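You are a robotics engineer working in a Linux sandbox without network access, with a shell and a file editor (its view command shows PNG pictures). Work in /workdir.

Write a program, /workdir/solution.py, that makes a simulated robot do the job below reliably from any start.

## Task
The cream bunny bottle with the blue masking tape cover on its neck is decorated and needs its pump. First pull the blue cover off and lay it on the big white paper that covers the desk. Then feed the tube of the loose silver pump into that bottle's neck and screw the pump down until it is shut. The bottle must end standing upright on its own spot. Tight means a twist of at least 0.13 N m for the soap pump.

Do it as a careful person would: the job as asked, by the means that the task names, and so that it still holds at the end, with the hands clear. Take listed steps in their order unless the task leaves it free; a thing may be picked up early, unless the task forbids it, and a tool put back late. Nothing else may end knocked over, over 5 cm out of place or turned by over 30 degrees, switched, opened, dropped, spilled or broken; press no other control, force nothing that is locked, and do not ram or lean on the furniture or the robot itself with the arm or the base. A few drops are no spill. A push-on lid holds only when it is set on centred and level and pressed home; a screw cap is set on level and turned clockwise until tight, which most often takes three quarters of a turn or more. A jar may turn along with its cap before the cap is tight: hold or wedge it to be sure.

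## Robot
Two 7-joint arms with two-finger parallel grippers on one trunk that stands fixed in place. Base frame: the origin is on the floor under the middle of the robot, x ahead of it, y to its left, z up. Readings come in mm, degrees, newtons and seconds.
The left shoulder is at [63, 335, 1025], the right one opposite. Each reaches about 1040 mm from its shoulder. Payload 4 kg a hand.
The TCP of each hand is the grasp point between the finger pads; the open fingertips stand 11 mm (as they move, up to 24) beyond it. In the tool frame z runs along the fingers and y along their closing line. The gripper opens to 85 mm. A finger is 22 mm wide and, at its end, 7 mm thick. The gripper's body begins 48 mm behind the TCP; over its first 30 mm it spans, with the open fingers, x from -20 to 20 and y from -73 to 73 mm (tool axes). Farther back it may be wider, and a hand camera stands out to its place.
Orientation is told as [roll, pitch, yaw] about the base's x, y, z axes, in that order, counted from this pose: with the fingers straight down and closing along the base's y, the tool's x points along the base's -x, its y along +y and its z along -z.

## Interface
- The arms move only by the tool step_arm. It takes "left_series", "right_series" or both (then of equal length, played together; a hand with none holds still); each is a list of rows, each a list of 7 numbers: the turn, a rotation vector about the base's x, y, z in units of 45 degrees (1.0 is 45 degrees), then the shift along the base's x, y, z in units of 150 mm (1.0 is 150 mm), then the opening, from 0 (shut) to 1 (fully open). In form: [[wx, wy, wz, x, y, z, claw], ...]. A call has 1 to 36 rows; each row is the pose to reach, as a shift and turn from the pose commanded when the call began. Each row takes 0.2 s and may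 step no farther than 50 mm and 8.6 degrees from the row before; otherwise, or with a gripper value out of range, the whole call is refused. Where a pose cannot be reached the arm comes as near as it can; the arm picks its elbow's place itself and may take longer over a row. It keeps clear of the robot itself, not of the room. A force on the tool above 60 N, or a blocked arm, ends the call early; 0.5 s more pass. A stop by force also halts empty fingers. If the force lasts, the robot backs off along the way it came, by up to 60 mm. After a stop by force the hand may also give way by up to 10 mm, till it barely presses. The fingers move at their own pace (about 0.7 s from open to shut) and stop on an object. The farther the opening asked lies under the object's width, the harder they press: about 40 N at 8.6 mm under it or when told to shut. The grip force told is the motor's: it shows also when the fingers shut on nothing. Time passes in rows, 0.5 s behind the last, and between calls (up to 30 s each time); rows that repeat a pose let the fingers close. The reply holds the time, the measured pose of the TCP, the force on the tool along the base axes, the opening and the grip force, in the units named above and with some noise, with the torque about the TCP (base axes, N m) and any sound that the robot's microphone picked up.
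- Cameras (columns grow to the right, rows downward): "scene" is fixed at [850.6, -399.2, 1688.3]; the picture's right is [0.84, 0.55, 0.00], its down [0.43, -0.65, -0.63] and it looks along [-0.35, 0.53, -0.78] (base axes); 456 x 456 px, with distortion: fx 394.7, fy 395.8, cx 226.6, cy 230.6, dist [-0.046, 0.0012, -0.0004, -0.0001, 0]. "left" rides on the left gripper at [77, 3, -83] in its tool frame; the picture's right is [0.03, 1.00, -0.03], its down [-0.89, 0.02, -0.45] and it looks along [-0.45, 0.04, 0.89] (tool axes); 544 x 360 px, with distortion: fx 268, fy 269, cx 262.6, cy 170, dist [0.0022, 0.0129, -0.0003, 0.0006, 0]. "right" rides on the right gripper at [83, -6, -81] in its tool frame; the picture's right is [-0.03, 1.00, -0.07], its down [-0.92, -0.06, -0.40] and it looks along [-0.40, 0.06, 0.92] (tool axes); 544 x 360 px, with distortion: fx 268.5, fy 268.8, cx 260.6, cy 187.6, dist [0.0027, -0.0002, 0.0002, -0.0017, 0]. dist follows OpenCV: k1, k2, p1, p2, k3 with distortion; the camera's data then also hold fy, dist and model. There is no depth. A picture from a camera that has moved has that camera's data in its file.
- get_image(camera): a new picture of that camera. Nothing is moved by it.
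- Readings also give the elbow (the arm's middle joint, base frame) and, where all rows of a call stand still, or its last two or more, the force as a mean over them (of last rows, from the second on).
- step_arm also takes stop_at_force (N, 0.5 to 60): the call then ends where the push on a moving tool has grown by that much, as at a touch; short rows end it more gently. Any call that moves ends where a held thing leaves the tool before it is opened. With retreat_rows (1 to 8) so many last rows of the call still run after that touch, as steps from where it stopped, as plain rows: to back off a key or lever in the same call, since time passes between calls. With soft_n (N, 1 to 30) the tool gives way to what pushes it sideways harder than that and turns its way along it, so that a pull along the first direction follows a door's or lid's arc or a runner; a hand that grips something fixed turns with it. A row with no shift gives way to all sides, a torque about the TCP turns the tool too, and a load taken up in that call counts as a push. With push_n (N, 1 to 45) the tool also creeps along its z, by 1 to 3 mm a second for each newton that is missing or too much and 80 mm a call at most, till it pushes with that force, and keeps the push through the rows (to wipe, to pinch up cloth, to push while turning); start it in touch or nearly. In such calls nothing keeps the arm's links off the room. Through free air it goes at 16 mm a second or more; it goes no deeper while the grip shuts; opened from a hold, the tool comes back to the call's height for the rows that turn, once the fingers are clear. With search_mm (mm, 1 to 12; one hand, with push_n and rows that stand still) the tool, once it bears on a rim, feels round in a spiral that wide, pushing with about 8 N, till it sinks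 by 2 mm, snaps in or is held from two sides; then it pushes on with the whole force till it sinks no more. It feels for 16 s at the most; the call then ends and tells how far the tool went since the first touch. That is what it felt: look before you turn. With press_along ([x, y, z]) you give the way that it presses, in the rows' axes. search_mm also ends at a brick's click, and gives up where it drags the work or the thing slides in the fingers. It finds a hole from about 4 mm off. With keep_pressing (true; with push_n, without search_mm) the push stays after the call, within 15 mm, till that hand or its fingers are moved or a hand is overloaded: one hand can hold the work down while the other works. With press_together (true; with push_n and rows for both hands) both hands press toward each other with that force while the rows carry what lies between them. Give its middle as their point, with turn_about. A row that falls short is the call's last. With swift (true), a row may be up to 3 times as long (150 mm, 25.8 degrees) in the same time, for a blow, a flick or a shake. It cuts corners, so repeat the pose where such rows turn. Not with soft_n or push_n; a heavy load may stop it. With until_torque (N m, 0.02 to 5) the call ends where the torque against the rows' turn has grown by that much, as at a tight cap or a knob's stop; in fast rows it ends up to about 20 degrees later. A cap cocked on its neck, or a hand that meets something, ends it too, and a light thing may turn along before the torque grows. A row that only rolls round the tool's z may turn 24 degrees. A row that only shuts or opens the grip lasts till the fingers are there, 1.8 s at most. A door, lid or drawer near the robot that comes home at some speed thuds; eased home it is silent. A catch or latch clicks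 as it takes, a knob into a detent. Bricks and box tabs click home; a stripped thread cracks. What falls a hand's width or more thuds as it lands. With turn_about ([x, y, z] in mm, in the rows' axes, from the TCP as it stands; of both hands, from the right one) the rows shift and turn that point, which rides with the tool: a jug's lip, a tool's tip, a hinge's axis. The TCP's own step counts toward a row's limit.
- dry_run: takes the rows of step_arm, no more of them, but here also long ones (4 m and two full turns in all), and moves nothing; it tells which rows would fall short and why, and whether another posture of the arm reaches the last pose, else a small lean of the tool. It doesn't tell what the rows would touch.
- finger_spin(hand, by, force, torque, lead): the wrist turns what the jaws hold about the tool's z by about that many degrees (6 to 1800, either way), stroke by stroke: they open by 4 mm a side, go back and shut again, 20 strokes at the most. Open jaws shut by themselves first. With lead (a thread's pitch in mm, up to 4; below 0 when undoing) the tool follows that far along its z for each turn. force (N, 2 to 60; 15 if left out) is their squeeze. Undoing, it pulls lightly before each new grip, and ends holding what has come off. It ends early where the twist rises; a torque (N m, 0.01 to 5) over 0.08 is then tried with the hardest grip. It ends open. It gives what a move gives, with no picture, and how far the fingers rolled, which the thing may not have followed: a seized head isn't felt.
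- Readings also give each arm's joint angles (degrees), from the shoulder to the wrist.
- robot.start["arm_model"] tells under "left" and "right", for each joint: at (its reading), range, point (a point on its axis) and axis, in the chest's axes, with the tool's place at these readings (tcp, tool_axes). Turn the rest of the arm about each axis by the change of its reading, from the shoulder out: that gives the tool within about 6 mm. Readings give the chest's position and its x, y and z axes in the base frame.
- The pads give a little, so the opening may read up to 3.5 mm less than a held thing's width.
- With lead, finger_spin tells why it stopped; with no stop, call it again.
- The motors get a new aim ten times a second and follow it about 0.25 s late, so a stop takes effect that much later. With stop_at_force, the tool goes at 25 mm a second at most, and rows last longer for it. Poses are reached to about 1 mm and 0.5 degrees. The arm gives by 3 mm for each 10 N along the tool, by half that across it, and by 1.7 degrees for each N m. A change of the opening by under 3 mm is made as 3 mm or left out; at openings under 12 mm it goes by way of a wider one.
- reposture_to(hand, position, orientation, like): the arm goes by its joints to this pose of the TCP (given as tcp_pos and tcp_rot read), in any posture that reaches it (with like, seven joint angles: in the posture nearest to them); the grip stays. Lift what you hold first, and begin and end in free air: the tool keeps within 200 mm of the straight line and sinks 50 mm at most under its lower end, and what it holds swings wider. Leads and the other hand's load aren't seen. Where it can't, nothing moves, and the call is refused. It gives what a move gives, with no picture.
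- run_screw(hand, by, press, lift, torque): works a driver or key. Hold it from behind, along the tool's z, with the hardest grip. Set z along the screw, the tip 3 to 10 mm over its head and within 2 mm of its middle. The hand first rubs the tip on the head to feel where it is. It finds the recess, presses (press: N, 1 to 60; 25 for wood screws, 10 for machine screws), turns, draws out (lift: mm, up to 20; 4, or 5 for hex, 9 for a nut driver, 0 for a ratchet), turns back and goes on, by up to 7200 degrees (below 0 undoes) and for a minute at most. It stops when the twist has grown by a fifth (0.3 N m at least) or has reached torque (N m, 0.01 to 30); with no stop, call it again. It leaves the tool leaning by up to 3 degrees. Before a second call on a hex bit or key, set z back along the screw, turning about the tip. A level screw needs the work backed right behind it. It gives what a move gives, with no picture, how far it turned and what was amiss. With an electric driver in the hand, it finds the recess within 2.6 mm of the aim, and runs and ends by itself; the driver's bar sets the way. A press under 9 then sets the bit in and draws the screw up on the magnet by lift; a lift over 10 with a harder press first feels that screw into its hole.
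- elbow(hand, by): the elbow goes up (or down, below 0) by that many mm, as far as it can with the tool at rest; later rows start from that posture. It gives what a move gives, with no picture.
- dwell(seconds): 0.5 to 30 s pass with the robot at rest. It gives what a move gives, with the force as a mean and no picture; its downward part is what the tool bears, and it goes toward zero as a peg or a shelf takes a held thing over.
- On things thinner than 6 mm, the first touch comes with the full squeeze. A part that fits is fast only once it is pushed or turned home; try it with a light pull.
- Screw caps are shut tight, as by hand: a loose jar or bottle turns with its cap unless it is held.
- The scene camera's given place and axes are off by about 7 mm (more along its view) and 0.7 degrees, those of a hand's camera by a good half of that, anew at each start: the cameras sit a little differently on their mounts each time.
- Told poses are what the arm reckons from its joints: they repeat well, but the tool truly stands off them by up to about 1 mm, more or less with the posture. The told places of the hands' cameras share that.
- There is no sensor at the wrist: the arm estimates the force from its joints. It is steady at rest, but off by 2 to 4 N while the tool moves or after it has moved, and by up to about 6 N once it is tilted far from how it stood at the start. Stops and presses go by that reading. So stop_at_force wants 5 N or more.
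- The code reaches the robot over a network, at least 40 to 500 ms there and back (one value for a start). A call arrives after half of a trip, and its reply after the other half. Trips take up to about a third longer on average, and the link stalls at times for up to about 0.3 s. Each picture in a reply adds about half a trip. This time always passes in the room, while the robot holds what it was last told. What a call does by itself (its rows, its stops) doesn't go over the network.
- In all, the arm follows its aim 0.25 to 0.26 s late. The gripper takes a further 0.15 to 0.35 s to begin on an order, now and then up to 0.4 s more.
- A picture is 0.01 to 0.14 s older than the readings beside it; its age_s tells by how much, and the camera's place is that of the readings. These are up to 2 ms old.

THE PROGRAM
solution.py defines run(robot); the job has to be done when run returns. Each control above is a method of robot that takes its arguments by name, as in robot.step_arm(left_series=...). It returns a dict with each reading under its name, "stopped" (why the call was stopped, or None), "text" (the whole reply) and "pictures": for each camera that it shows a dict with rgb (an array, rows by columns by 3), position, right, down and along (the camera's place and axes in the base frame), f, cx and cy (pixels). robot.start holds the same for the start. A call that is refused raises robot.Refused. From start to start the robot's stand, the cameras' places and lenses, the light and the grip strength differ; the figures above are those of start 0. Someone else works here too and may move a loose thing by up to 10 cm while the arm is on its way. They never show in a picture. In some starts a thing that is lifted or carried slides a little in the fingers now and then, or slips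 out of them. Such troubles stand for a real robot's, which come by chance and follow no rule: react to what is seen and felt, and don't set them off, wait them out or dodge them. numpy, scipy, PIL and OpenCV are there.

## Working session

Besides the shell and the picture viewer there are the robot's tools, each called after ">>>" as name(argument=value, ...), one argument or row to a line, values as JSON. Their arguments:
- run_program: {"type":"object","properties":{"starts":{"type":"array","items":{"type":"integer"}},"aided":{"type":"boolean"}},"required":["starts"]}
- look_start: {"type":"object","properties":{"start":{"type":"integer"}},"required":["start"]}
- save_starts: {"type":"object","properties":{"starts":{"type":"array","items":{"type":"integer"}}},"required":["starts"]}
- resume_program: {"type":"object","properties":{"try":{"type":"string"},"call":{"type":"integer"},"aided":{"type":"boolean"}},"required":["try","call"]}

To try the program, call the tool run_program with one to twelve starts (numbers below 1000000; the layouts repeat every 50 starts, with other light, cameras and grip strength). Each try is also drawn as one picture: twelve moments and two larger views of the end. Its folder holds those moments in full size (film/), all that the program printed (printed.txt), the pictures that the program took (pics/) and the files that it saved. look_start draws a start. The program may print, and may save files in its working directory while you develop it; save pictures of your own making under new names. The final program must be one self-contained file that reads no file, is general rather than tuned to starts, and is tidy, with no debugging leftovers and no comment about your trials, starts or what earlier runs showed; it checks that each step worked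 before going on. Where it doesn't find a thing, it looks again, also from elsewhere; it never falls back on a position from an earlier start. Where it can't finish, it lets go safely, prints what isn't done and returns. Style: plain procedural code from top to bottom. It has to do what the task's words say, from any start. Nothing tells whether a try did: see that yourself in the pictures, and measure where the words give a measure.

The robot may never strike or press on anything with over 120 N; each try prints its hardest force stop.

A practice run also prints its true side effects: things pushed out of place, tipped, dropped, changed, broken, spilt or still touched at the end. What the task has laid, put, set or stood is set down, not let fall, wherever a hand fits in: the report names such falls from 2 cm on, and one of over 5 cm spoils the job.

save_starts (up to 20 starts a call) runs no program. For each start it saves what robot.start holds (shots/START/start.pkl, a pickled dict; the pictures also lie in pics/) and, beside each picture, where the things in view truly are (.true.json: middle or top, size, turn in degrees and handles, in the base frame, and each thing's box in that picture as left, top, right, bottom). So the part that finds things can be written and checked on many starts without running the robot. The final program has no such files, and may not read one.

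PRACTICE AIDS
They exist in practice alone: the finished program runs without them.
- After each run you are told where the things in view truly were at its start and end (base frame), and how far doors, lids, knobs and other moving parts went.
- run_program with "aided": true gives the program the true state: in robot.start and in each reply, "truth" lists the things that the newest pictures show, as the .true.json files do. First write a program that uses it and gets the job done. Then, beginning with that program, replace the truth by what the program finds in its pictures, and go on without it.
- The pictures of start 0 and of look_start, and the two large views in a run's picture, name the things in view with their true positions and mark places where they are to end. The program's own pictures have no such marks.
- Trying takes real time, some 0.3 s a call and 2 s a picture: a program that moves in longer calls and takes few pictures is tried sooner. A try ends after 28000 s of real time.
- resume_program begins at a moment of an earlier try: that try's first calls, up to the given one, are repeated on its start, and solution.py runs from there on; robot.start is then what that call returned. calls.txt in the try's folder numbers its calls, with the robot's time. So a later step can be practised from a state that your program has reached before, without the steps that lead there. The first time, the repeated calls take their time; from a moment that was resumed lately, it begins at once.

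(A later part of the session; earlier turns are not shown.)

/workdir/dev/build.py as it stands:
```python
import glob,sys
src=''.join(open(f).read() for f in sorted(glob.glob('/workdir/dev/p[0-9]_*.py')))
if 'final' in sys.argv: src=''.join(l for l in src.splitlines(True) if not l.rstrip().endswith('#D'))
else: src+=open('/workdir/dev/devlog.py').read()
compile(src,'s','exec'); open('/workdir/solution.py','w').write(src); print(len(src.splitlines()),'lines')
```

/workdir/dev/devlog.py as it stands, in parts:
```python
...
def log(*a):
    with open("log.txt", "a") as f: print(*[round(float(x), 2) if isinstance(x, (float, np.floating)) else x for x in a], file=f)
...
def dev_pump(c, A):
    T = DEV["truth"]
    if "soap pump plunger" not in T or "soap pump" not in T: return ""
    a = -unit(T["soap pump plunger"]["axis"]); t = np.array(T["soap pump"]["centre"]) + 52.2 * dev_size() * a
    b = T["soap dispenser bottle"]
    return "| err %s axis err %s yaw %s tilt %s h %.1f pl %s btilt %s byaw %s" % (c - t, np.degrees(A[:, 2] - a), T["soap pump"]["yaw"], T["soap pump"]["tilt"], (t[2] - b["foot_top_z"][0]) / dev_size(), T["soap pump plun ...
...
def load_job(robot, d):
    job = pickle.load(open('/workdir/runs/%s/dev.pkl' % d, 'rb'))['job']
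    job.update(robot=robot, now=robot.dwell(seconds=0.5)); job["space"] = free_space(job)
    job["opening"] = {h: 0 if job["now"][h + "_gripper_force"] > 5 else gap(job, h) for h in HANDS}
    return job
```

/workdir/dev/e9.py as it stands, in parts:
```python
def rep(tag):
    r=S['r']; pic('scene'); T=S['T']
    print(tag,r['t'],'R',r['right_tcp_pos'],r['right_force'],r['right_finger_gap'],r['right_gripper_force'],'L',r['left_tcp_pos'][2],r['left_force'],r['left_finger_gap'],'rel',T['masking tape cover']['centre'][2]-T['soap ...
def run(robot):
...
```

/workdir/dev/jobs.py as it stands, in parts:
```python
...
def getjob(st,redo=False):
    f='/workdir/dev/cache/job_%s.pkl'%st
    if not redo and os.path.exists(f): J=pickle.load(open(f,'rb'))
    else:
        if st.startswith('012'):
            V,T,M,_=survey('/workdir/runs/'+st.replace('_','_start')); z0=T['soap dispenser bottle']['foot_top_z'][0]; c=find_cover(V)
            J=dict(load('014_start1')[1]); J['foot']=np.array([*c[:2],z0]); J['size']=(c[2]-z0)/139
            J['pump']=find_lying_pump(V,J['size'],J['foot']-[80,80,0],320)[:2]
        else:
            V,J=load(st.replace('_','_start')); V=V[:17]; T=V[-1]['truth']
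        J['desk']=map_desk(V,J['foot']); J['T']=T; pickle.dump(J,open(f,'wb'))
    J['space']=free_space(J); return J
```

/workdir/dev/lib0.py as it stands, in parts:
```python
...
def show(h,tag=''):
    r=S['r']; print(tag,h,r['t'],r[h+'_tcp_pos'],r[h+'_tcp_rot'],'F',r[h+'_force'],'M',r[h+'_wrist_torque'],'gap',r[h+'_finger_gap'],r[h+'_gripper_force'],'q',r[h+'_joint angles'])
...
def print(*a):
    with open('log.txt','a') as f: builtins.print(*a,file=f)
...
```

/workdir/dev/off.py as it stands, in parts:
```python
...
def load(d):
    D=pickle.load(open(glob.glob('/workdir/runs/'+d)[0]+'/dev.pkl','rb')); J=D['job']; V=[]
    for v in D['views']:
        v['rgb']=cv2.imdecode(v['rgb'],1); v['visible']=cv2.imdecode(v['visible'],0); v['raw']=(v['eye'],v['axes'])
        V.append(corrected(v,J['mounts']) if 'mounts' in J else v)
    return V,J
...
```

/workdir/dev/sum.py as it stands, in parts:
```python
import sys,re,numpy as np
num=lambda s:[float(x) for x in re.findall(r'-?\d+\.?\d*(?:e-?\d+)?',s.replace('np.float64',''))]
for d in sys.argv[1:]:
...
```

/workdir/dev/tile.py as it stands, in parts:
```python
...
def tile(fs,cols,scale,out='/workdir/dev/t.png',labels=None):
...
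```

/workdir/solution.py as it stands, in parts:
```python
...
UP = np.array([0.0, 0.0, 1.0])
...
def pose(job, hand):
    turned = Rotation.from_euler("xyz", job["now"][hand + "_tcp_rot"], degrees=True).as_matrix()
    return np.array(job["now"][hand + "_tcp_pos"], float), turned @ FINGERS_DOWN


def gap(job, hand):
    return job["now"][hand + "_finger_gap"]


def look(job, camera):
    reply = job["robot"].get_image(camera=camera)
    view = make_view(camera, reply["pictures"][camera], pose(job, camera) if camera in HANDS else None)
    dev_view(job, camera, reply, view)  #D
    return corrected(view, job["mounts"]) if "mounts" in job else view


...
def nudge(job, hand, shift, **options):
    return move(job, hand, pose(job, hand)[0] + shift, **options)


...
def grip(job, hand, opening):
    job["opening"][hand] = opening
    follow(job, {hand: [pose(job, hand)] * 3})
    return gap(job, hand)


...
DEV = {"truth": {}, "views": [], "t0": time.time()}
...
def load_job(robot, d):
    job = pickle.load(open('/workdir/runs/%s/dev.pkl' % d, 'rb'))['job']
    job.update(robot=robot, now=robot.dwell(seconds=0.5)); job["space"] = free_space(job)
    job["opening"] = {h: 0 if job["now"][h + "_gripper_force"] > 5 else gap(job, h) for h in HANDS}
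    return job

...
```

```bash
cd /workdir && cat > dev/show.py <<'E'
# show.py RUN PREFIX COUNT [SKIP]: log lines from the first one starting with PREFIX
import sys,re
L=[l for l in open('/workdir/runs/%s/log.txt'%sys.argv[1]).read().split('\n')]
i=[k for k,l in enumerate(L) if l.startswith(sys.argv[2])][int(sys.argv[4]) if len(sys.argv)>4 else 0]
for l in L[i:i+int(sys.argv[3])]:
    l=re.sub(r' q \[.*','',l).replace('np.float64',''); l=re.sub(r'(\.\d)\d(?=[ \]])',r'\1',l) if l.startswith('    ') else l
    print(re.sub(' +',' ',l)[:140])
E
python3 dev/show.py 022_start68 "cover (" 36; echo; python3 dev/show.py 022_start72 "cover (" 75
```

```text
cover ((-12.267579951522848), (35.0), 45)
 r 131.8 [-44.1 -30.5 330.2] az 34.9 pt 45.0 F [-1.6, 0.0, 2.8] M -0.0 gap 85.1
 r 133.5 [-44.1 -31.1 209.6] az 35.3 pt 45.0 F [-1.6, 0.0, 4.2] M -0.0 gap 60.5
 view 21 right
cover seen right [ 0.82 -0.01 0. ]
 r 135.6 [ -8.6 -6.6 167.1] az 34.9 pt 45.1 F [-1.5, -0.6, 3.0] M 0.0 gap 60.5
 r 137.8 [ -8.8 -5.9 167.3] az 35.2 pt 45.1 F [-2.4, -0.2, 3.1] M 0.0 gap 33.2
 r 140.0 [ -8.5 -6.2 172.8] az 35.0 pt 45.1 F [-1.0, -0.7, 1.2] M 0.1 gap 33.2
 ! heard: pop
 r 142.3 [ -8.3 -6.3 179.2] az 34.9 pt 45.1 F [-2.2, 1.1, 2.2] M -0.1 gap 33.2
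 r 143.8 [ -8.4 -6.2 186.1] az 34.9 pt 45.0 F [-0.8, 1.9, 2.3] M -0.2 gap 33.2
 r 145.4 [ -8.7 -6.3 191.1] az 34.9 pt 45.1 F [-2.8, -0.1, 1.5] M -0.1 gap 33.2
 r 146.9 [ -8.5 -6.2 197.8] az 34.9 pt 45.1 F [-2.4, -1.1, 2.3] M -0.0 gap 33.2
 r 148.5 [ -8.5 -6.2 203.2] az 34.9 pt 45.1 F [-2.2, 0.4, 1.8] M -0.1 gap 33.2
 r 150.0 [ -8.3 -6.5 209.4] az 34.9 pt 45.1 F [-1.2, -0.7, 2.7] M 0.0 gap 33.2
spot 10.23 [-16. -96. 10.81] 30
 r 152.2 [ -25.7 -102.0 209.5] az 30.0 pt 45.0 F [-0.6, 0.9, 2.8] M 0.0 gap 33.2
 r 154.4 [ -25.4 -101.4 87.9] az 30.1 pt 45.0 F [0.0, -0.7, 1.9] M 0.1 gap 33.2
 r 155.7 [ -25.7 -101.8 44.5] az 29.7 pt 44.6 F [-2.3, 0.8, 3.7] M -0.0 gap 33.2
 r 160.0 [ -25.8 -101.2 28.0] az 29.8 pt 44.9 F [-1.9, 0.7, 3.0] M -0.1 gap 33.2
 ! stopped in row 18 (right hand): the force on the tool changed by as much as was asked; the commanded pose now lies on the row's line, as 
 r 161.7 [ -26.1 -101.1 27.9] az 29.7 pt 45.4 F [-1.9, -0.1, 2.9] M -0.0 gap 37.6
 r 163.0 [ -26.0 -101.1 28.0] az 29.7 pt 45.4 F [-1.9, -0.1, 2.9] M -0.0 gap 41.6
 r 164.7 [ -26.0 -101.1 28.0] az 29.7 pt 45.4 F [-1.8, -0.1, 3.0] M -0.0 gap 54.8
 r 166.3 [ -26.3 -100.6 78.5] az 29.7 pt 45.3 F [-2.1, -0.6, 2.2] M 0.0 gap 54.8
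 view 22 right
cover seen right [-0.04 -0.3 0. ]
stroke 66 12 0 [ 0. 0. 0. 0. 0. 0. 0. 0. 0. 0. 0. 0. 0. 0. 0. 0. 0. 0. 0. 0. 0. 0. 0. 0. 321. 848. 1379. 1913. 2448. 2983. 3516. 4046.]
 r 168.2 [ -26.5 -101.0 189.8] az 29.6 pt 45.4 F [-0.8, 0.7, 2.0] M -0.0 gap 85.1
 r 169.7 [ -26.7 -101.7 330.0] az 29.6 pt 45.5 F [-0.6, 0.8, 2.6] M -0.0 gap 85.1
 r 172.6 [-44.0 -63.6 329.4] az 56.7 pt 40.4 F [-1.3, 0.4, 2.9] M 0.0 gap 85.1
 r 175.7 [-23.7 -54.4 329.5] az 66.1 pt 20.0 F [-2.2, 0.2, 4.2] M -0.2 gap 85.1
 r 177.0 [-24.1 -53.6 242.1] az 65.8 pt 20.0 F [-1.6, 0.0, 4.1] M -0.0 gap 85.1
 view 23 right
 r 178.7 [ 20.6 -65.4 213.6] az 66.3 pt 20.0 F [-1.8, -0.1, 2.5] M -0.1 gap 85.1
 view 24 right

cover ((-11.967579951522847), (34.0), 45)
 r 131.7 [-44.3 -29.7 330.0] az 34.2 pt 45.2 F [-1.1, 1.9, 1.3] M -0.3 gap 85.2
 r 133.0 [-44.3 -30.4 198.6] az 33.7 pt 44.6 F [-0.7, 0.4, 0.4] M -0.2 gap 60.5
 view 21 right
cover seen right [ 0.58 -1.07 0. ]
 r 134.5 [ -8.9 -7.4 156.8] az 34.0 pt 45.3 F [-1.9, 1.0, 0.7] M -0.2 gap 60.5
 r 136.3 [ -9.4 -7.2 156.6] az 34.3 pt 45.3 F [-3.1, 2.1, 1.4] M -0.3 gap 30.8
 r 137.7 [ -9.2 -7.6 159.2] az 34.3 pt 45.4 F [-1.7, 1.5, -5.6] M -0.2 gap 30.8
 ! heard: pop
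 r 139.0 [ -8.9 -7.1 164.0] az 34.1 pt 45.5 F [0.2, 0.3, -8.9] M 0.0 gap 30.8
 r 140.4 [ -9.5 -6.0 175.3] az 34.3 pt 44.9 F [-3.7, 2.9, 4.1] M -0.5 gap 24.8
 r 141.4 [ -9.2 -6.8 178.8] az 34.1 pt 44.8 F [-1.7, 1.3, 0.1] M -0.2 gap 0.0
 ! stopped in row 1 (right hand): the held thing left the tool; the commanded pose is now the measured one
TROUBLE the cover did not come off in the fingers
 r 143.3 [ -8.7 -6.5 178.8] az 34.1 pt 44.8 F [-1.8, 3.0, 1.6] M -0.3 gap 54.8
 r 144.9 [-41.4 -29.0 217.6] az 34.1 pt 44.8 F [-0.7, 2.2, 1.1] M -0.1 gap 54.8
 r 146.1 [-41.8 -28.7 329.3] az 34.3 pt 45.0 F [-1.4, 2.6, -0.3] M -0.2 gap 54.8
cover ((-11.967579951522847), (34.0), 45)
 r 148.3 [-44.4 -30.0 329.8] az 34.2 pt 44.8 F [-0.4, 2.5, 0.7] M -0.3 gap 54.8
 r 149.7 [-44.3 -29.3 199.5] az 34.0 pt 45.1 F [-1.4, 0.7, 0.6] M -0.0 gap 59.5
 view 22 right
cover seen right [ 4.56 -11.85 0. ]
 r 151.4 [ -6.8 -10.1 155.7] az 33.7 pt 45.0 F [-1.3, 2.2, 0.9] M -0.3 gap 59.5
 r 153.2 [ -6.9 -9.8 156.1] az 33.8 pt 45.0 F [-0.7, -0.3, 1.6] M -0.2 gap 30.8
 r 154.5 [ -6.9 -10.1 159.1] az 33.8 pt 45.1 F [-0.7, 1.0, -5.6] M -0.1 gap 30.8
 r 155.9 [ -6.1 -9.5 164.2] az 33.7 pt 45.1 F [0.1, 2.3, -10.0] M -0.3 gap 30.8
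 r 157.3 [ -5.9 -9.6 167.5] az 33.8 pt 45.2 F [1.0, 1.1, -10.2] M -0.3 gap 30.8
 r 158.4 [ -6.1 -9.7 169.7] az 33.7 pt 45.2 F [1.1, 1.8, -11.8] M -0.2 gap 30.8
 r 159.4 [ -5.9 -9.5 170.5] az 33.7 pt 45.3 F [0.8, 2.2, -11.8] M -0.2 gap 30.8
 r 160.2 [ -6.4 -9.9 171.3] az 33.7 pt 45.3 F [0.3, 2.1, -9.8] M -0.3 gap 30.8
 r 161.0 [ -6.1 -9.6 172.1] az 33.7 pt 45.3 F [0.0, 2.2, -9.7] M -0.3 gap 30.8
 r 161.8 [ -6.0 -9.6 172.9] az 33.7 pt 45.3 F [-1.1, 2.4, -9.4] M -0.5 gap 30.8
 r 162.5 [ -6.0 -10.2 173.4] az 33.7 pt 45.4 F [-0.5, 2.6, -9.6] M -0.4 gap 30.8
 r 163.3 [ -6.1 -9.6 174.2] az 33.7 pt 45.4 F [-0.8, 2.2, -9.5] M -0.4 gap 30.8
 r 164.1 [ -6.0 -9.7 175.4] az 33.7 pt 45.4 F [-0.8, 2.4, -9.6] M -0.4 gap 30.8
 r 164.9 [ -6.3 -9.8 176.2] az 33.7 pt 45.4 F [1.4, 1.9, -9.2] M -0.2 gap 30.8
 r 165.7 [ -6.2 -9.9 177.2] az 33.6 pt 45.4 F [1.7, 2.0, -9.2] M -0.2 gap 30.8
 r 166.4 [ -6.2 -9.5 178.0] az 33.6 pt 45.4 F [1.3, 1.7, -9.2] M -0.2 gap 30.8
 r 167.3 [ -6.3 -10.2 178.7] az 33.7 pt 45.4 F [1.3, 2.7, -10.2] M -0.2 gap 30.8
 r 168.1 [ -6.1 -9.5 179.9] az 33.6 pt 45.4 F [1.3, 2.6, -10.1] M -0.2 gap 30.8
 r 169.6 [ -7.3 -9.5 186.3] az 33.6 pt 45.0 F [-0.8, 0.7, 1.5] M -0.0 gap 30.8
 r 171.7 [ -6.9 -10.0 193.9] az 33.6 pt 45.0 F [-1.0, 1.7, -0.2] M -0.2 gap 30.8
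spot 10.23 [-16. -96. 10.04] 30
 r 173.9 [ -25.0 -102.2 194.1] az 30.2 pt 45.0 F [-0.9, 1.2, 0.7] M -0.1 gap 26.0
 ! heard: crack
 r 176.4 [ -26.1 -101.0 87.1] az 30.2 pt 45.0 F [-1.0, 1.8, 1.3] M -0.2 gap 14.8
 r 177.6 [ -25.4 -101.0 43.2] az 29.6 pt 45.0 F [-0.8, -0.3, 1.0] M -0.3 gap 14.8
 r 181.5 [ -25.8 -101.5 26.2] az 30.2 pt 44.8 F [-1.4, 2.7, 2.0] M -0.1 gap 14.8
 ! stopped in row 16 (right hand): the force on the tool changed by as much as was asked; the commanded pose now lies on the row's line, as 
 r 183.1 [ -24.8 -101.8 26.2] az 30.2 pt 44.8 F [-2.0, 3.1, 0.2] M -0.2 gap 18.5
 r 184.6 [ -24.8 -101.8 26.1] az 30.2 pt 44.8 F [-2.0, 3.3, 0.2] M -0.2 gap 22.5
 r 186.4 [ -24.8 -101.8 26.1] az 30.2 pt 44.8 F [-1.9, 3.2, 0.3] M -0.2 gap 55.5
 r 187.8 [ -26.0 -101.4 76.1] az 30.1 pt 44.9 F [-1.1, 1.3, 0.5] M -0.1 gap 55.5
 view 23 right
cover seen right None
TROUBLE the cover did not stay on the paper
 r 189.2 [ -25.7 -101.5 76.0] az 30.2 pt 44.8 F [-1.6, 1.8, 0.9] M -0.1 gap 55.5
 r 190.7 [ -60.1 -121.4 114.7] az 30.2 pt 44.8 F [0.7, 3.0, 0.2] M -0.3 gap 55.5
 r 191.7 [ -59.3 -121.2 189.8] az 30.2 pt 45.0 F [-1.7, 0.1, -1.6] M -0.1 gap 55.5
 r 193.1 [ -59.7 -121.5 329.1] az 30.1 pt 45.2 F [-0.7, 1.3, 0.1] M -0.3 gap 55.5
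 r 195.6 [-220.0 -200.3 455.2] az 29.9 pt 54.8 F [0.7, 1.6, 0.5] M -0.2 gap 55.5
 view 24 right
 r 198.5 [-319.0 -215.1 489.5] az 7.5 pt 49.8 F [1.1, 1.5, -0.4] M -0.3 gap 55.5
 r 201.6 [-379.9 -230.1 489.6] az 8.0 pt 31.9 F [0.5, 0.6, 1.6] M -0.1 gap 55.5
 view 25 right
 r 205.5 [-410.7 -368.9 480.0] az -19.6 pt 66.3 F [0.1, 0.9, 0.8] M 0.0 gap 55.5
 r 208.6 [-419.3 -390.5 479.8] az 59.8 pt 68.6 F [-1.8, 2.5, -0.6] M -0.0 gap 55.5
 r 212.7 [-360.0 -509.5 479.3] az 40.1 pt 30.1 F [-1.6, 3.0, 1.1] M -0.3 gap 55.5
 view 26 right
 r 216.2 [-315.1 -456.6 459.9] az 38.3 pt 56.9 F [-1.9, 1.2, 2.0] M -0.1 gap 55.5
 r 219.3 [-229.7 -389.6 459.8] az 4.6 pt 55.3 F [-2.1, 0.6, -0.2] M -0.1 gap 55.5
 view 27 right
 r 222.3 [-170.4 -429.1 421.3] az 44.9 pt 54.6 F [-1.5, 2.3, 0.7] M -0.1 gap 55.5
 r 225.2 [-129.3 -509.9 419.8] az 60.0 pt 32.1 F [-1.1, 1.2, -0.6] M -0.2 gap 55.5
 view 28 right
```

```bash
cd /workdir && for r in 64 67 69; do echo "== $r"; grep -B7 -A3 -m1 "crack" runs/022_start$r/log.txt | sed -e 's/ q \[.*//' -e 's/  */ /g' | cut -c1-130; done; grep -l crack runs/0*/log.txt; cat > dev/c4.py <<'E'
# c4.py RUN:idx ... : tile logged views, print truth of cover / pump
import sys,pickle,cv2,numpy as np
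sys.path.insert(0,'/workdir/dev'); from tile import tile
ims=[];labs=[]
for a in sys.argv[3:]:
    r,i=a.split(':'); D=pickle.load(open('/workdir/runs/%s/dev.pkl'%r.replace('_','_start'),'rb')); v=D['views'][int(i)]
    ims.append(cv2.imdecode(v['rgb'],1)[...,::-1].copy()); labs.append(a+' '+v['where'])
    for n in ('masking tape cover','soap pump'):
        t=v['truth'].get(n)
        if t: print(a,n[:9],np.round(np.array(t['centre'])-D['job']['foot']),t['size'],t['yaw'],t['tilt'])
tile(ims,int(sys.argv[1]),float(sys.argv[2]),labels=labs)
E
python3 dev/c4.py 3 1 022_72:21 022_72:22 022_72:23 022_69:29 022_69:30 022_64:30
```

```text
== 64
 r 225.1 [ -53.17 -129.22 329.7 ] az 39.8 pt 44.9 F [-0.9, -1.2, 4.5] M -0.15 gap 55.2
 r 227.1 [ -51.77 -128.72 79.3 ] az 39.9 pt 44.6 F [-0.7, -0.6, 5.2] M -0.18 gap 60.3
 r 227.9 [ -54.57 -128.72 72.3 ] az 40.3 pt 45.2 F [0.0, -1.5, 3.3] M -0.04 gap 60.3
 view 29 right
cover seen right [0.68 0.36 0. ]
 r 231.4 [-14.87 -96.72 25.5 ] az 40.3 pt 45.2 F [-1.8, -1.1, 2.7] M -0.23 gap 60.3
 r 233.4 [-14.87 -96.92 26. ] az 40.2 pt 45.2 F [-1.9, -0.2, 2.8] M -0.28 gap 14.1
 ! heard: crack
 r 234.8 [-14.77 -97.02 32.7 ] az 40.2 pt 45.2 F [-1.7, 0.2, 1.5] M -0.24 gap 14.1
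 r 236.2 [-14.57 -97.12 37.9 ] az 40.2 pt 45.2 F [-1.0, -1.3, 1.0] M -0.15 gap 14.1
 r 237.6 [-14.47 -96.62 44.1 ] az 40.3 pt 45.2 F [-1.0, -0.7, 2.3] M -0.14 gap 14.1
== 67
search cover [ -63.94 -125.58 14.71]
 r 184.5 [-116.75 -155.73 330.55] az 29.7 pt 45.1 F [-0.3, -2.1, -0.3] M 0.17 gap 55.2
 r 186.5 [-116.45 -156.33 81.35] az 30.3 pt 44.5 F [-1.4, -1.5, 0.4] M 0.01 gap 60.5
 view 29 right
cover seen right [ 1.35 -0.7 0. ]
 r 189.9 [ -71.75 -131.63 30.85] az 30.1 pt 45.4 F [-2.6, -1.2, 1.4] M -0.09 gap 60.5
 r 192.1 [ -72.25 -131.93 31.15] az 30.2 pt 45.3 F [-2.2, -0.8, 1.0] M -0.09 gap 35.2
 ! heard: crack
 r 193.5 [ -72.15 -131.73 37.35] az 30.2 pt 45.3 F [-1.0, -1.6, -0.5] M 0.0 gap 35.2
 r 194.8 [ -72.45 -131.83 44.15] az 30.2 pt 45.3 F [-1.1, -1.4, -2.3] M -0.08 gap 35.2
 r 196.2 [ -72.05 -132.03 49.25] az 30.2 pt 45.3 F [-0.8, -0.5, -3.2] M -0.13 gap 35.2
== 69
search cover [-44.75 -66.42 11.21]
 r 201.3 [ -91.38 -105.42 329.78] az 40.2 pt 45.0 F [0.5, -2.3, 1.4] M 0.32 gap 55.4
 r 203.5 [ -91.18 -106.32 78.48] az 40.2 pt 44.9 F [-1.4, -0.8, 1.6] M 0.09 gap 60.1
 view 29 right
cover seen right [ 0.75 -0.39 0. ]
 r 207.2 [-52.78 -73.52 28.18] az 39.9 pt 45.3 F [-2.1, -1.5, 1.8] M 0.2 gap 60.1
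 r 209.2 [-53.28 -73.62 29.18] az 39.9 pt 45.3 F [-2.8, -2.1, 3.3] M 0.26 gap 20.7
 ! heard: crack
 r 210.7 [-52.68 -72.92 34.28] az 39.9 pt 45.3 F [-1.1, -1.3, 0.8] M 0.23 gap 18.3
 r 212.1 [-52.48 -73.32 40.38] az 39.9 pt 45.3 F [-1.0, -1.0, 0.1] M 0.2 gap 17.6
 r 213.5 [-52.28 -74.02 46.38] az 39.9 pt 45.3 F [-1.2, -1.8, -0.6] M 0.26 gap 17.2
runs/022_start64/log.txt
runs/022_start67/log.txt
runs/022_start69/log.txt
runs/022_start72/log.txt
022_72:21 masking t [ -1.   1. 140.] [31.0, 31.0, 20.0] -95.0 0
022_72:21 soap pump [ -90. -177.   16.] [32.0, 32.0, 135.0] -95.0 89
022_72:22 masking t [  3. -10. 143.] [31.0, 31.0, 20.0] -96.0 5
022_72:22 soap pump [ -90. -177.   16.] [32.0, 32.0, 135.0] -95.0 89
022_72:23 masking t [-16. -96.  12.] [31.0, 31.0, 20.0] -102.0 0
022_72:23 soap pump [ -90. -177.   16.] [32.0, 32.0, 135.0] -95.0 89
022_69:29 masking t [-45. -65.  12.] [34.0, 34.0, 22.0] 103.0 180
022_69:29 soap pump [ -84. -201.   17.] [35.0, 35.0, 148.0] -92.0 89
022_69:30 masking t [-16. -95.  12.] [34.0, 34.0, 22.0] 93.0 180
022_69:30 soap pump [ -84. -201.   17.] [35.0, 35.0, 148.0] -92.0 89
022_64:30 masking t [ -3. -97.   9.] [30.0, 30.0, 19.0] -135.0 0
022_64:30 soap pump [ -63. -175.   13.] [31.0, 31.0, 130.0] -86.0 89
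```

View /workdir/dev/t.png

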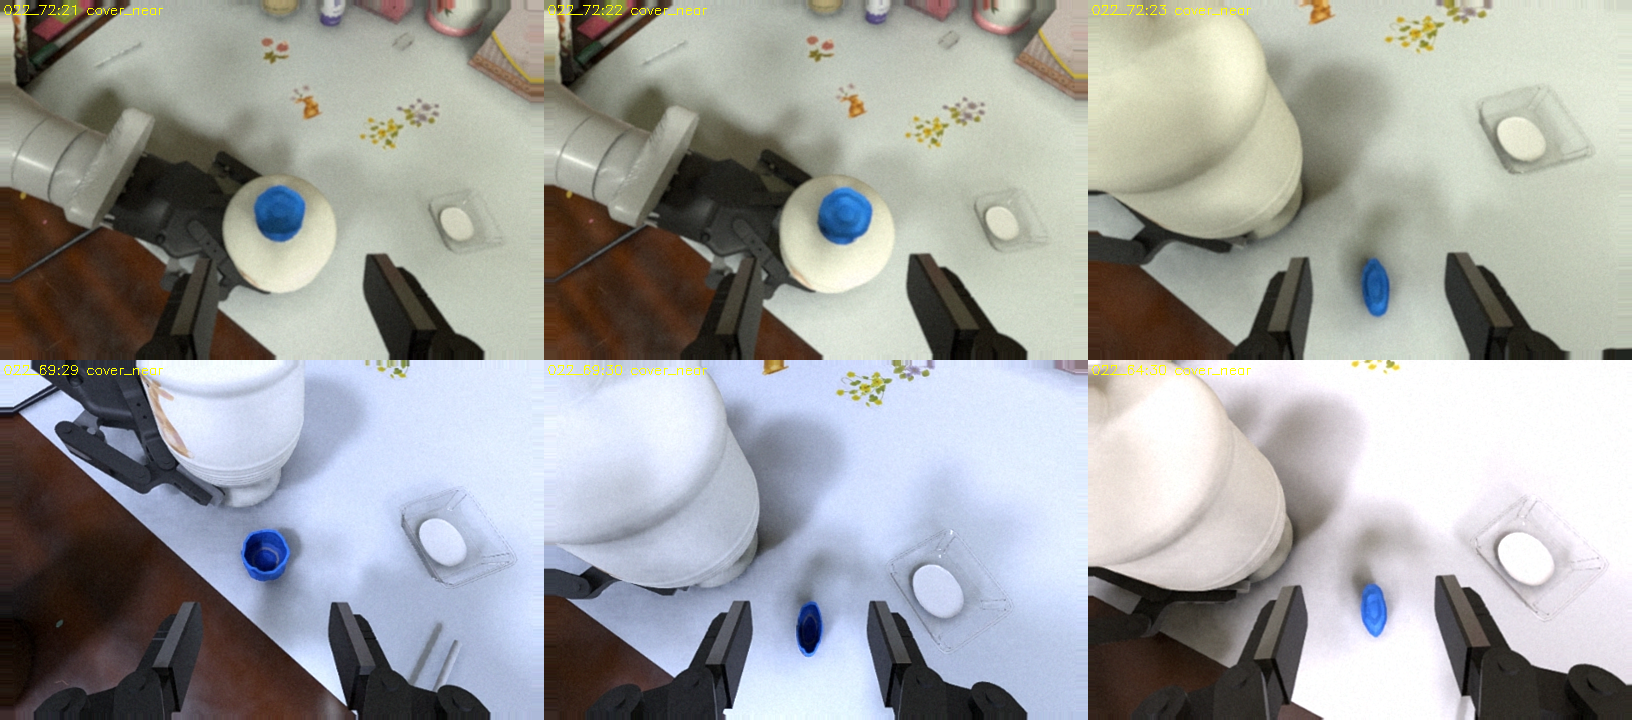

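```bash
cd /workdir && grep -E " 134.5| 133.0" runs/022_start72/calls.txt; grep -E " 231.4" runs/022_start64/calls.txt; python3 dev/build.py && cat >> solution.py <<'E'

def run(robot):
    job = load_job(robot, '022_start64')
    for o in (31,30,29,28,27,26,25,24,23,22,21,20):
        grip(job, "right", o); job["now"]["text"]; t=job["now"]["text"]; r=robot.dwell(seconds=2)
        print(o, gap(job,"right"), job["now"]["right_gripper_force"], r["right_finger_gap"], r["right_gripper_force"], [l for l in (t+'\n'+r["text"]).split("\n") if "heard" in l])
        grip(job, "right", 38)
E
```

```text
58 133.0 s step_arm
60 134.5 s step_arm
116 231.4 s step_arm
1353 lines
```

>>> resume_program(
  try="022_start64",
  call=116,
  aided=true,
)

```text
start 64: the program ran to its end; ended at 304 s after 37 calls; force stops 0; side effects: dispenser/tape broken; dispenser is still touched; dispenser/tape was dropped, not set down; picture: runs/023_start64/film.png
truly, at the start (base frame, mm): soap dispenser bottle middle [797.0, 47.0, 781.0], turned -89.0 degrees; funnel middle [533.0, -346.0, 766.0], turned 19.0 degrees; soap pump plunger middle [649.0, -133.0, 725.0], slid to -0.0 (shut 0.0, open 11.0); kitchen roll middle [608.0, 65.0, 818.0], turned -89.0 degrees; soap pump middle [734.0, -128.0, 725.0], turned -86.0 degrees; masking tape cover middle [797.0, 47.0, 845.0], turned -89.0 degrees
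truly, at the end (base frame, mm): soap dispenser bottle middle [798.0, 45.0, 782.0], turned -88.0 degrees; masking tape cover middle [792.0, -43.0, 721.0], turned -126.0 degrees; glue dish middle [864.0, -120.0, 721.0], turned 64.0 degrees; flat paintbrush middle [743.0, 166.0, 715.0], turned 7.0 degrees; soap pump middle [734.0, -128.0, 725.0], turned -86.0 degrees; soap pump plunger middle [649.0, -133.0, 725.0], slid to -0.0 (shut 0.0, open 11.0); yellow flower cut-out middle [987.0, 38.0, 712.0], its own corners [[968.0, 20.0, 712.0], [1006.0, 19.0, 712.0], [1009.0, 43.0, 712.0], [968.0, 58.0, 712.0]], 100% lying open; bunny cut-out middle [972.0, 135.0, 712.0], its own corners [[947.0, 118.0, 712.0], [967.0, 108.0, 712.0], [995.0, 150.0, 712.0], [965.0, 157.0, 712.0]], 100% lying open; kitchen roll middle [608.0, 65.0, 818.0], turned -89.0 degrees; glitter jar middle [963.0, 229.0, 765.0], turned -110.0 degrees; lilac flower cut-out middle [1039.0, 16.0, 712.0], its own corners [[1017.0, 5.0, 712.0], [1050.0, -5.0, 712.0], [1060.0, 26.0, 712.0], [1027.0, 42.0, 712.0]], 100% lying open; wooden stir stick middle [885.0, -293.0, 712.0], turned -18.0 degrees; acrylic block middle [1059.0, 144.0, 717.0], turned 1.0 degrees; wide paintbrush middle [822.0, -421.0, 715.0], turned 27.0 degrees; rinse water jar middle [1000.0, -368.0, 751.0], turned -109.0 degrees; cotton swab middle [896.0, 428.0, 714.0], turned -29.0 degrees
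truly, parts that move: soap pump plunger slides from 0 (shut) to 11 (open) mm: -0 at the start, -0 to -0 on the way, -0 at the end
31 31.2 0.0 31.2 0.1 []
30 30.3 0.1 30.3 0.1 []
29 29.1 0.1 29.1 0.1 []
28 28.8 2.8 28.8 3.1 []
27 28.8 9.5 28.8 9.7 []
26 27.6 15.8 27.6 16.0 []
25 26.7 17.3 26.7 17.5 []
24 26.4 19.5 26.4 19.8 []
23 25.2 21.0 25.2 21.0 ['heard: crack']
22 24.3 15.5 24.3 16.1 []
21 23.7 25.1 23.7 25.5 []
20 22.8 26.5 22.8 26.1 []
```

```bash
cd /workdir; python3 dev/build.py && cat >> solution.py <<'E'

def run(robot):
    job = load_job(robot, '022_start72')
    def show(w):
        t=job["now"]["text"]; look(job, "right"); b = DEV["truth"]["soap dispenser bottle"]; c=DEV["truth"]["masking tape cover"]
        print(w, np.round(b["centre"]-job["foot"]), b["tilt"], np.round(c["centre"]-job["foot"]), c["tilt"], "z %.1f"%(pose(job, "right")[0] - job["foot"])[2], gap(job, "right"), job["now"]["right_gripper_force"], job["now"]["right_force"][2], job["now"]["left_force"][2], gap(job,"left"), [l for l in t.split("\n") if "heard" in l])
    for o in (31,30,29,28):
        grip(job, "right", 38); grip(job, "right", o); show(o)
    bottom, asked = pose(job, "right")[0][2], 0
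    for _ in range(22):
        risen = pose(job, "right")[0][2] - bottom
        if risen > 36: break
        step = np.clip(risen + 9 - asked, 0, 6); asked += step
        if nudge(job, "right", step * UP, pace=1.5): asked = pose(job, "right")[0][2] - bottom
        show(round(asked))
E
```

```text
1353 lines
```

>>> resume_program(
  try="022_start72",
  call=60,
  aided=true,
)

```text
start 72: the program ran to its end; ended at 170 s after 53 calls; force stops 0; side effects: dispenser is still touched; dispenser/tape is still touched; picture: runs/024_start72/film.png
truly, at the start (base frame, mm): soap dispenser bottle middle [790.0, 40.0, 800.0], turned -96.0 degrees; kitchen roll middle [528.0, -304.0, 838.0], turned 117.0 degrees; glitter jar lid middle [589.0, 48.0, 837.0], turned -69.0 degrees; glitter jar middle [589.0, 48.0, 784.0], turned -69.0 degrees; soap pump plunger middle [614.0, -129.0, 742.0], slid to -0.0 (shut 0.0, open 12.0); soap pump middle [702.0, -138.0, 742.0], turned -95.0 degrees
truly, at the end (base frame, mm): soap dispenser bottle middle [791.0, 40.0, 800.0], turned -95.0 degrees; masking tape cover middle [792.0, 38.0, 903.0], turned -96.0 degrees; glue dish middle [914.0, -103.0, 737.0], turned 44.0 degrees; flat paintbrush middle [695.0, 233.0, 731.0], turned -23.0 degrees; yellow flower cut-out middle [984.0, 6.0, 728.0], its own corners [[963.0, -10.0, 728.0], [1001.0, -16.0, 728.0], [1008.0, 9.0, 728.0], [967.0, 29.0, 728.0]], 100% lying open; bunny cut-out middle [982.0, 108.0, 728.0], its own corners [[954.0, 94.0, 728.0], [973.0, 81.0, 728.0], [1007.0, 121.0, 728.0], [977.0, 132.0, 728.0]], 100% lying open; glitter jar middle [589.0, 48.0, 784.0], turned -69.0 degrees; glitter jar lid middle [589.0, 48.0, 837.0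], turned -69.0 degrees; soap pump middle [702.0, -138.0, 742.0], turned -95.0 degrees; soap pump plunger middle [614.0, -129.0, 742.0], slid to -0.0 (shut 0.0, open 12.0); lilac flower cut-out middle [1035.0, -23.0, 728.0], its own corners [[1011.0, -32.0, 728.0], [1044.0, -46.0, 728.0], [1058.0, -15.0, 728.0], [1026.0, 5.0, 728.0]], 100% lying open; pink flower cut-out middle [1040.0, 192.0, 728.0], its own corners [[1013.0, 180.0, 728.0], [1044.0, 168.0, 728.0], [1058.0, 215.0, 728.0], [1044.0, 221.0, 728.0]], 100% lying open; acrylic block middle [1133.0, 39.0, 733.0], turned -21.0 degrees; glue bottle middle [1133.0, 150.0, 771.0], turned -30.0 degrees; cotton swab middle [918.0, 394.0, 730.0], turned -112.0 degrees; sealer jar middle [1124.0, 233.0, 779.0], turned -77.0 degrees
truly, parts that move: soap pump plunger slides from 0 (shut) to 12 (open) mm: -0 at the start, -0 to -0 on the way, -0 at the end
31 [-0.  1. 74.] 0 [ -0.  -0. 140.] 0 z 156.7 31.2 0.0 1.6 1.4 61.5 []
30 [-0. -0. 74.] 0 [ -0.  -0. 140.] 0 z 157.1 30.8 1.2 1.3 1.7 61.5 []
29 [-0. -0. 74.] 0 [ -0.  -0. 140.] 0 z 156.7 30.8 8.9 -0.5 1.9 61.5 []
28 [-0. -0. 74.] 0 [ -0.  -0. 140.] 0 z 157.3 30.8 15.1 3.1 1.8 61.5 []
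6 [-0. -0. 76.] 1 [ -0.  -1. 142.] 1 z 159.0 30.8 15.2 -4.6 3.1 61.5 ['heard: pop']
11 [ 1. -0. 79.] 1 [  1.  -1. 147.] 1 z 163.6 30.8 14.7 -8.9 5.3 61.5 []
15 [ 1. -0. 81.] 1 [  1.  -1. 150.] 1 z 166.6 30.8 15.2 -10.7 7.2 61.5 []
18 [ 1. -0. 81.] 1 [  1.  -0. 151.] 1 z 167.9 30.8 15.1 -11.0 7.6 61.5 []
20 [ 1. -0. 81.] 1 [ -0.  -1. 152.] 1 z 168.9 30.8 15.1 -10.5 8.0 61.5 []
21 [ 1. -0. 81.] 1 [ -0.  -1. 153.] 1 z 169.7 30.8 15.2 -10.2 8.1 61.5 []
21 [ 1. -0. 81.] 1 [ -0.  -0. 153.] 1 z 170.6 30.8 15.2 -10.5 8.2 61.5 []
22 [ 1. -0. 81.] 1 [ -0.  -0. 154.] 1 z 171.4 30.8 14.3 -10.4 8.2 61.5 []
23 [ 1. -0. 81.] 1 [ -0.  -0. 155.] 1 z 172.2 30.8 15.1 -10.3 8.0 61.5 []
24 [ 1. -0. 81.] 1 [ -0.  -1. 156.] 1 z 173.2 30.8 14.2 -10.7 8.0 61.5 []
25 [ 1. -0. 81.] 1 [ -0.  -1. 157.] 1 z 174.3 30.8 14.9 -10.7 8.3 61.5 []
26 [ 1. -0. 81.] 1 [ -0.  -0. 158.] 1 z 175.0 30.8 14.3 -10.7 8.1 61.5 []
27 [ 1. -0. 81.] 1 [ -0.  -0. 159.] 1 z 175.9 30.8 14.2 -10.5 8.0 61.5 []
28 [ 1. -0. 81.] 1 [ -0.  -0. 160.] 1 z 176.7 30.8 14.8 -10.7 7.9 61.5 []
28 [ 1. -0. 81.] 1 [ -0.  -0. 160.] 1 z 177.6 30.8 14.8 -10.3 7.9 61.5 []
29 [ 1. -0. 81.] 1 [ -0.  -1. 161.] 1 z 178.7 30.8 14.8 -9.1 8.0 61.5 []
30 [ 1. -0. 82.] 1 [ -0.  -0. 163.] 1 z 179.3 30.8 15.2 -9.4 8.1 61.5 []
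31 [ 1. -0. 82.] 1 [ -0.  -0. 164.] 1 z 180.2 30.8 14.8 -9.3 8.0 61.5 []
32 [-1.  1. 74.] 0 [ -0.  -1. 172.] 1 z 189.0 30.8 14.5 1.2 1.2 61.5 []
38 [-1.  1. 74.] 0 [ -0.  -1. 177.] 1 z 194.5 30.8 14.4 -0.8 0.0 61.5 []
```

```bash
cd /workdir && for r in 68 71 73 66 74 75; do grep -E "^(TROUBLE inj|lost|standing|pick)" runs/022_start$r/log.txt | head -7 | sed -e 's/  */ /g' | cut -c1-120; echo; done; python3 - <<'E'
import pickle
for r in (68,71,73):
    D=pickle.load(open('/workdir/runs/022_start%d/dev.pkl'%r,'rb')); print(r,[(i,v['where'][:9]) for i,v in enumerate(D['views']) if 27<i<42 and v['where']!='look_round'])
E
python3 dev/c4.py 3 1 022_68:31 022_71:31 022_73:30 022_68:36 022_71:36 022_73:35
```

```text
pick 13.49 ()
TROUBLE injected drop at [-65.21 -91.45 325.78]
standing [-4.21 -0.32 0.52] 0.09 0.26 -165.56 | err [-128.86 145.8 139.12] axis err [56.91 -2.88 57.29] yaw -93.0 tilt 9
lost pump 0.14 | err [ 59.63 -246.22 -1.53] axis err [113.16 -15.66 1.15] yaw -93.0 tilt 90 h 16.6 pl -0.0 btilt 0 byaw 
lost pump 0.15 | err [-175.84 100.62 -1.53] axis err [0.19 2.27 1.15] yaw -93.0 tilt 90 h 16.6 pl -0.0 btilt 0 byaw -93.
lost pump 0.15 | err [-166.15 399.14 -1.53] axis err [ 0.02 -7.04 1.15] yaw -93.0 tilt 90 h 16.6 pl -0.0 btilt 0 byaw -9
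lost pump 0.15 | err [-166.14 399.19 -1.53] axis err [ 0.02 -6.99 1.15] yaw -93.0 tilt 90 h 16.6 pl -0.0 btilt 0 byaw -9

pick 0.0 ()
TROUBLE injected drop at [ -2.61 -13.14 290.86]
standing [-2.77 -0.18 -8.81] 0.18 0.21 76.52 | err [-140.2 69.04 115.82] axis err [ 50.38 -24.53 65.28] yaw -152.0 tilt 
lost pump 0.17 | err [ 157.17 -255.88 -1.17] axis err [ 50.68 -81.27 9.14] yaw -152.0 tilt 98 h 16.5 pl -0.0 btilt 1 bya
lost pump 0.14 | err [-161.81 325.73 -1.17] axis err [ -5.85 -22.4 9.14] yaw -152.0 tilt 98 h 16.5 pl -0.0 btilt 0 byaw 
lost pump 0.14 | err [-162.96 324.61 -1.17] axis err [ -5.86 -22.74 9.14] yaw -152.0 tilt 98 h 16.5 pl -0.0 btilt 0 byaw
lost pump 0.14 | err [-161.86 325.74 -1.17] axis err [ -5.86 -22.76 9.14] yaw -152.0 tilt 98 h 16.5 pl -0.0 btilt 0 byaw

pick 0.0 ()
TROUBLE injected drop at [-140.61 -181.05 87.72]
standing [ 1.57 -3.87 -8.03] 0.22 0.44 72.44 | err [117.62 176.84 119.35] axis err [56.87 -3.99 57.29] yaw -93.0 tilt 90
lost pump 0.2 | err [ 70.99 133.94 0.77] axis err [0.13 1.6 1.15] yaw -93.0 tilt 90 h 15.1 pl -0.0 btilt 0 byaw -94.0
lost pump 0.18 | err [ 78.19 338.46 0.77] axis err [0.03 0.25 1.15] yaw -93.0 tilt 90 h 15.1 pl -0.0 btilt 0 byaw -94.0
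lost pump 0.18 | err [ 77.97 338.49 0.77] axis err [0.05 0.52 1.15] yaw -93.0 tilt 90 h 15.1 pl -0.0 btilt 0 byaw -94.0
lost pump 0.18 | err [ 78. 338.51 0.77] axis err [0.04 0.4 1.15] yaw -93.0 tilt 90 h 15.1 pl -0.0 btilt 0 byaw -94.0

pick 0.0 ()
TROUBLE injected drop at [-113.68 -189.08 236.84]
standing [-0.87 -2.22 -7.88] 0.16 0.16 72.62 | err [141.27 286.74 114.09] axis err [ -1.75 -57.5 57.3 ] yaw 178.0 tilt 9
lost pump 0.35 | err [ 0.32 3.07 -1.29] axis err [-0.07 -0.01 1.15] yaw 178.0 tilt 90 h 16.7 pl -0.0 btilt 1 byaw -87.0
pick 3.36 ()
standing [ 1.16 -1.67 -1.54] 0.54 0.66 -0.94 | err [ 0.29 0.8 -0.61] axis err [0.03 0.54 0. ] yaw -174.0 tilt 1 h 143.0 
standing [ 1.95 -1.49 -2.59] 0.55 0.63 0.94 | err [ 1.09 0.99 -0.66] axis err [0.06 0.62 0. ] yaw 141.0 tilt 1 h 141.9 p

pick 127.49 ()
TROUBLE injected drop at [-162.88 -166.35 74.93]
standing [-2.78 0.33 -7.99] 0.2 0.26 -104.94 | err [156.42 149.33 113.61] axis err [32.52 46.44 57.29] yaw -36.0 tilt 90
lost pump 0.34 | err [-0.06 -1.4 -0.47] axis err [ 0.57 -0.39 1.15] yaw -36.0 tilt 90 h 15.6 pl -0.0 btilt 0 byaw -96.0
pick 18.37 ()
standing [-0.11 -0.24 -0.09] 0.61 0.9 1.4 | err [-0.05 -0.93 1.47] axis err [ 0.04 0.34 -0. ] yaw 23.0 tilt 0 h 140.9 pl
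standing [ 0.6 0.5 -2.11] 0.62 0.76 3.96 | err [0.66 0.81 0.45] axis err [ 0.22 0.26 -0. ] yaw -89.0 tilt 0 h 139.8 pl -

pick 0.58 ()
lost pump 0.17 | err [-1.67 0.08 0.75] axis err [-0.02 0.64 0. ] yaw -93.0 tilt 89 h 15.1 pl -0.0 btilt 1 byaw -93.0
lost pump 0.23 | err [-1.85 -1.04 0.75] axis err [ 0.01 -0.25 0. ] yaw -93.0 tilt 89 h 15.1 pl -0.0 btilt 0 byaw -93.0
pick 3.76 (45, True)
pick 7.86 ()
standing [ 0.01 -0.48 -1.25] 0.62 0.92 2.35 | err [-0.07 -1.54 1.15] axis err [ 0.03 0.45 -0. ] yaw 34.0 tilt 0 h 140.8 
standing [-0.5 -0.91 -1.47] 0.58 0.7 -3.16 | err [-0.58 -0.97 0.93] axis err [ 0.56 0.53 -0.01] yaw -9.0 tilt 0 h 140.8 

68 [(28, 'pick_pump'), (29, 'measure_s'), (36, 'search')]
71 [(28, 'pick_pump'), (29, 'measure_h'), (30, 'measure_s'), (37, 'search')]
73 [(28, 'pick_pump'), (29, 'measure_s'), (36, 'search')]
022_68:31 masking t [-17. -96.  11.] [34.0, 34.0, 22.0] -101.0 0
022_68:31 soap pump [ 181. -150.   18.] [35.0, 35.0, 146.0] -93.0 90
022_71:31 masking t [ -5. -97.  10.] [30.0, 30.0, 20.0] -99.0 0
022_71:31 soap pump [184. -92.  23.] [31.0, 31.0, 131.0] -152.0 98
022_73:30 masking t [-17. -96.   9.] [31.0, 31.0, 20.0] -103.0 0
022_73:30 soap pump [ -64. -183.   14.] [32.0, 32.0, 134.0] -93.0 90
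022_68:36 masking t [-17. -96.  11.] [34.0, 34.0, 22.0] -101.0 0
022_68:36 soap pump [ 181. -150.   18.] [35.0, 35.0, 146.0] -93.0 90
022_71:36 masking t [ -5. -97.  10.] [30.0, 30.0, 20.0] -99.0 0
022_71:36 soap pump [184. -92.  23.] [31.0, 31.0, 131.0] -152.0 98
022_73:35 masking t [-17. -96.   9.] [31.0, 31.0, 20.0] -103.0 0
022_73:35 soap pump [ -64. -183.   14.] [32.0, 32.0, 134.0] -93.0 90
```

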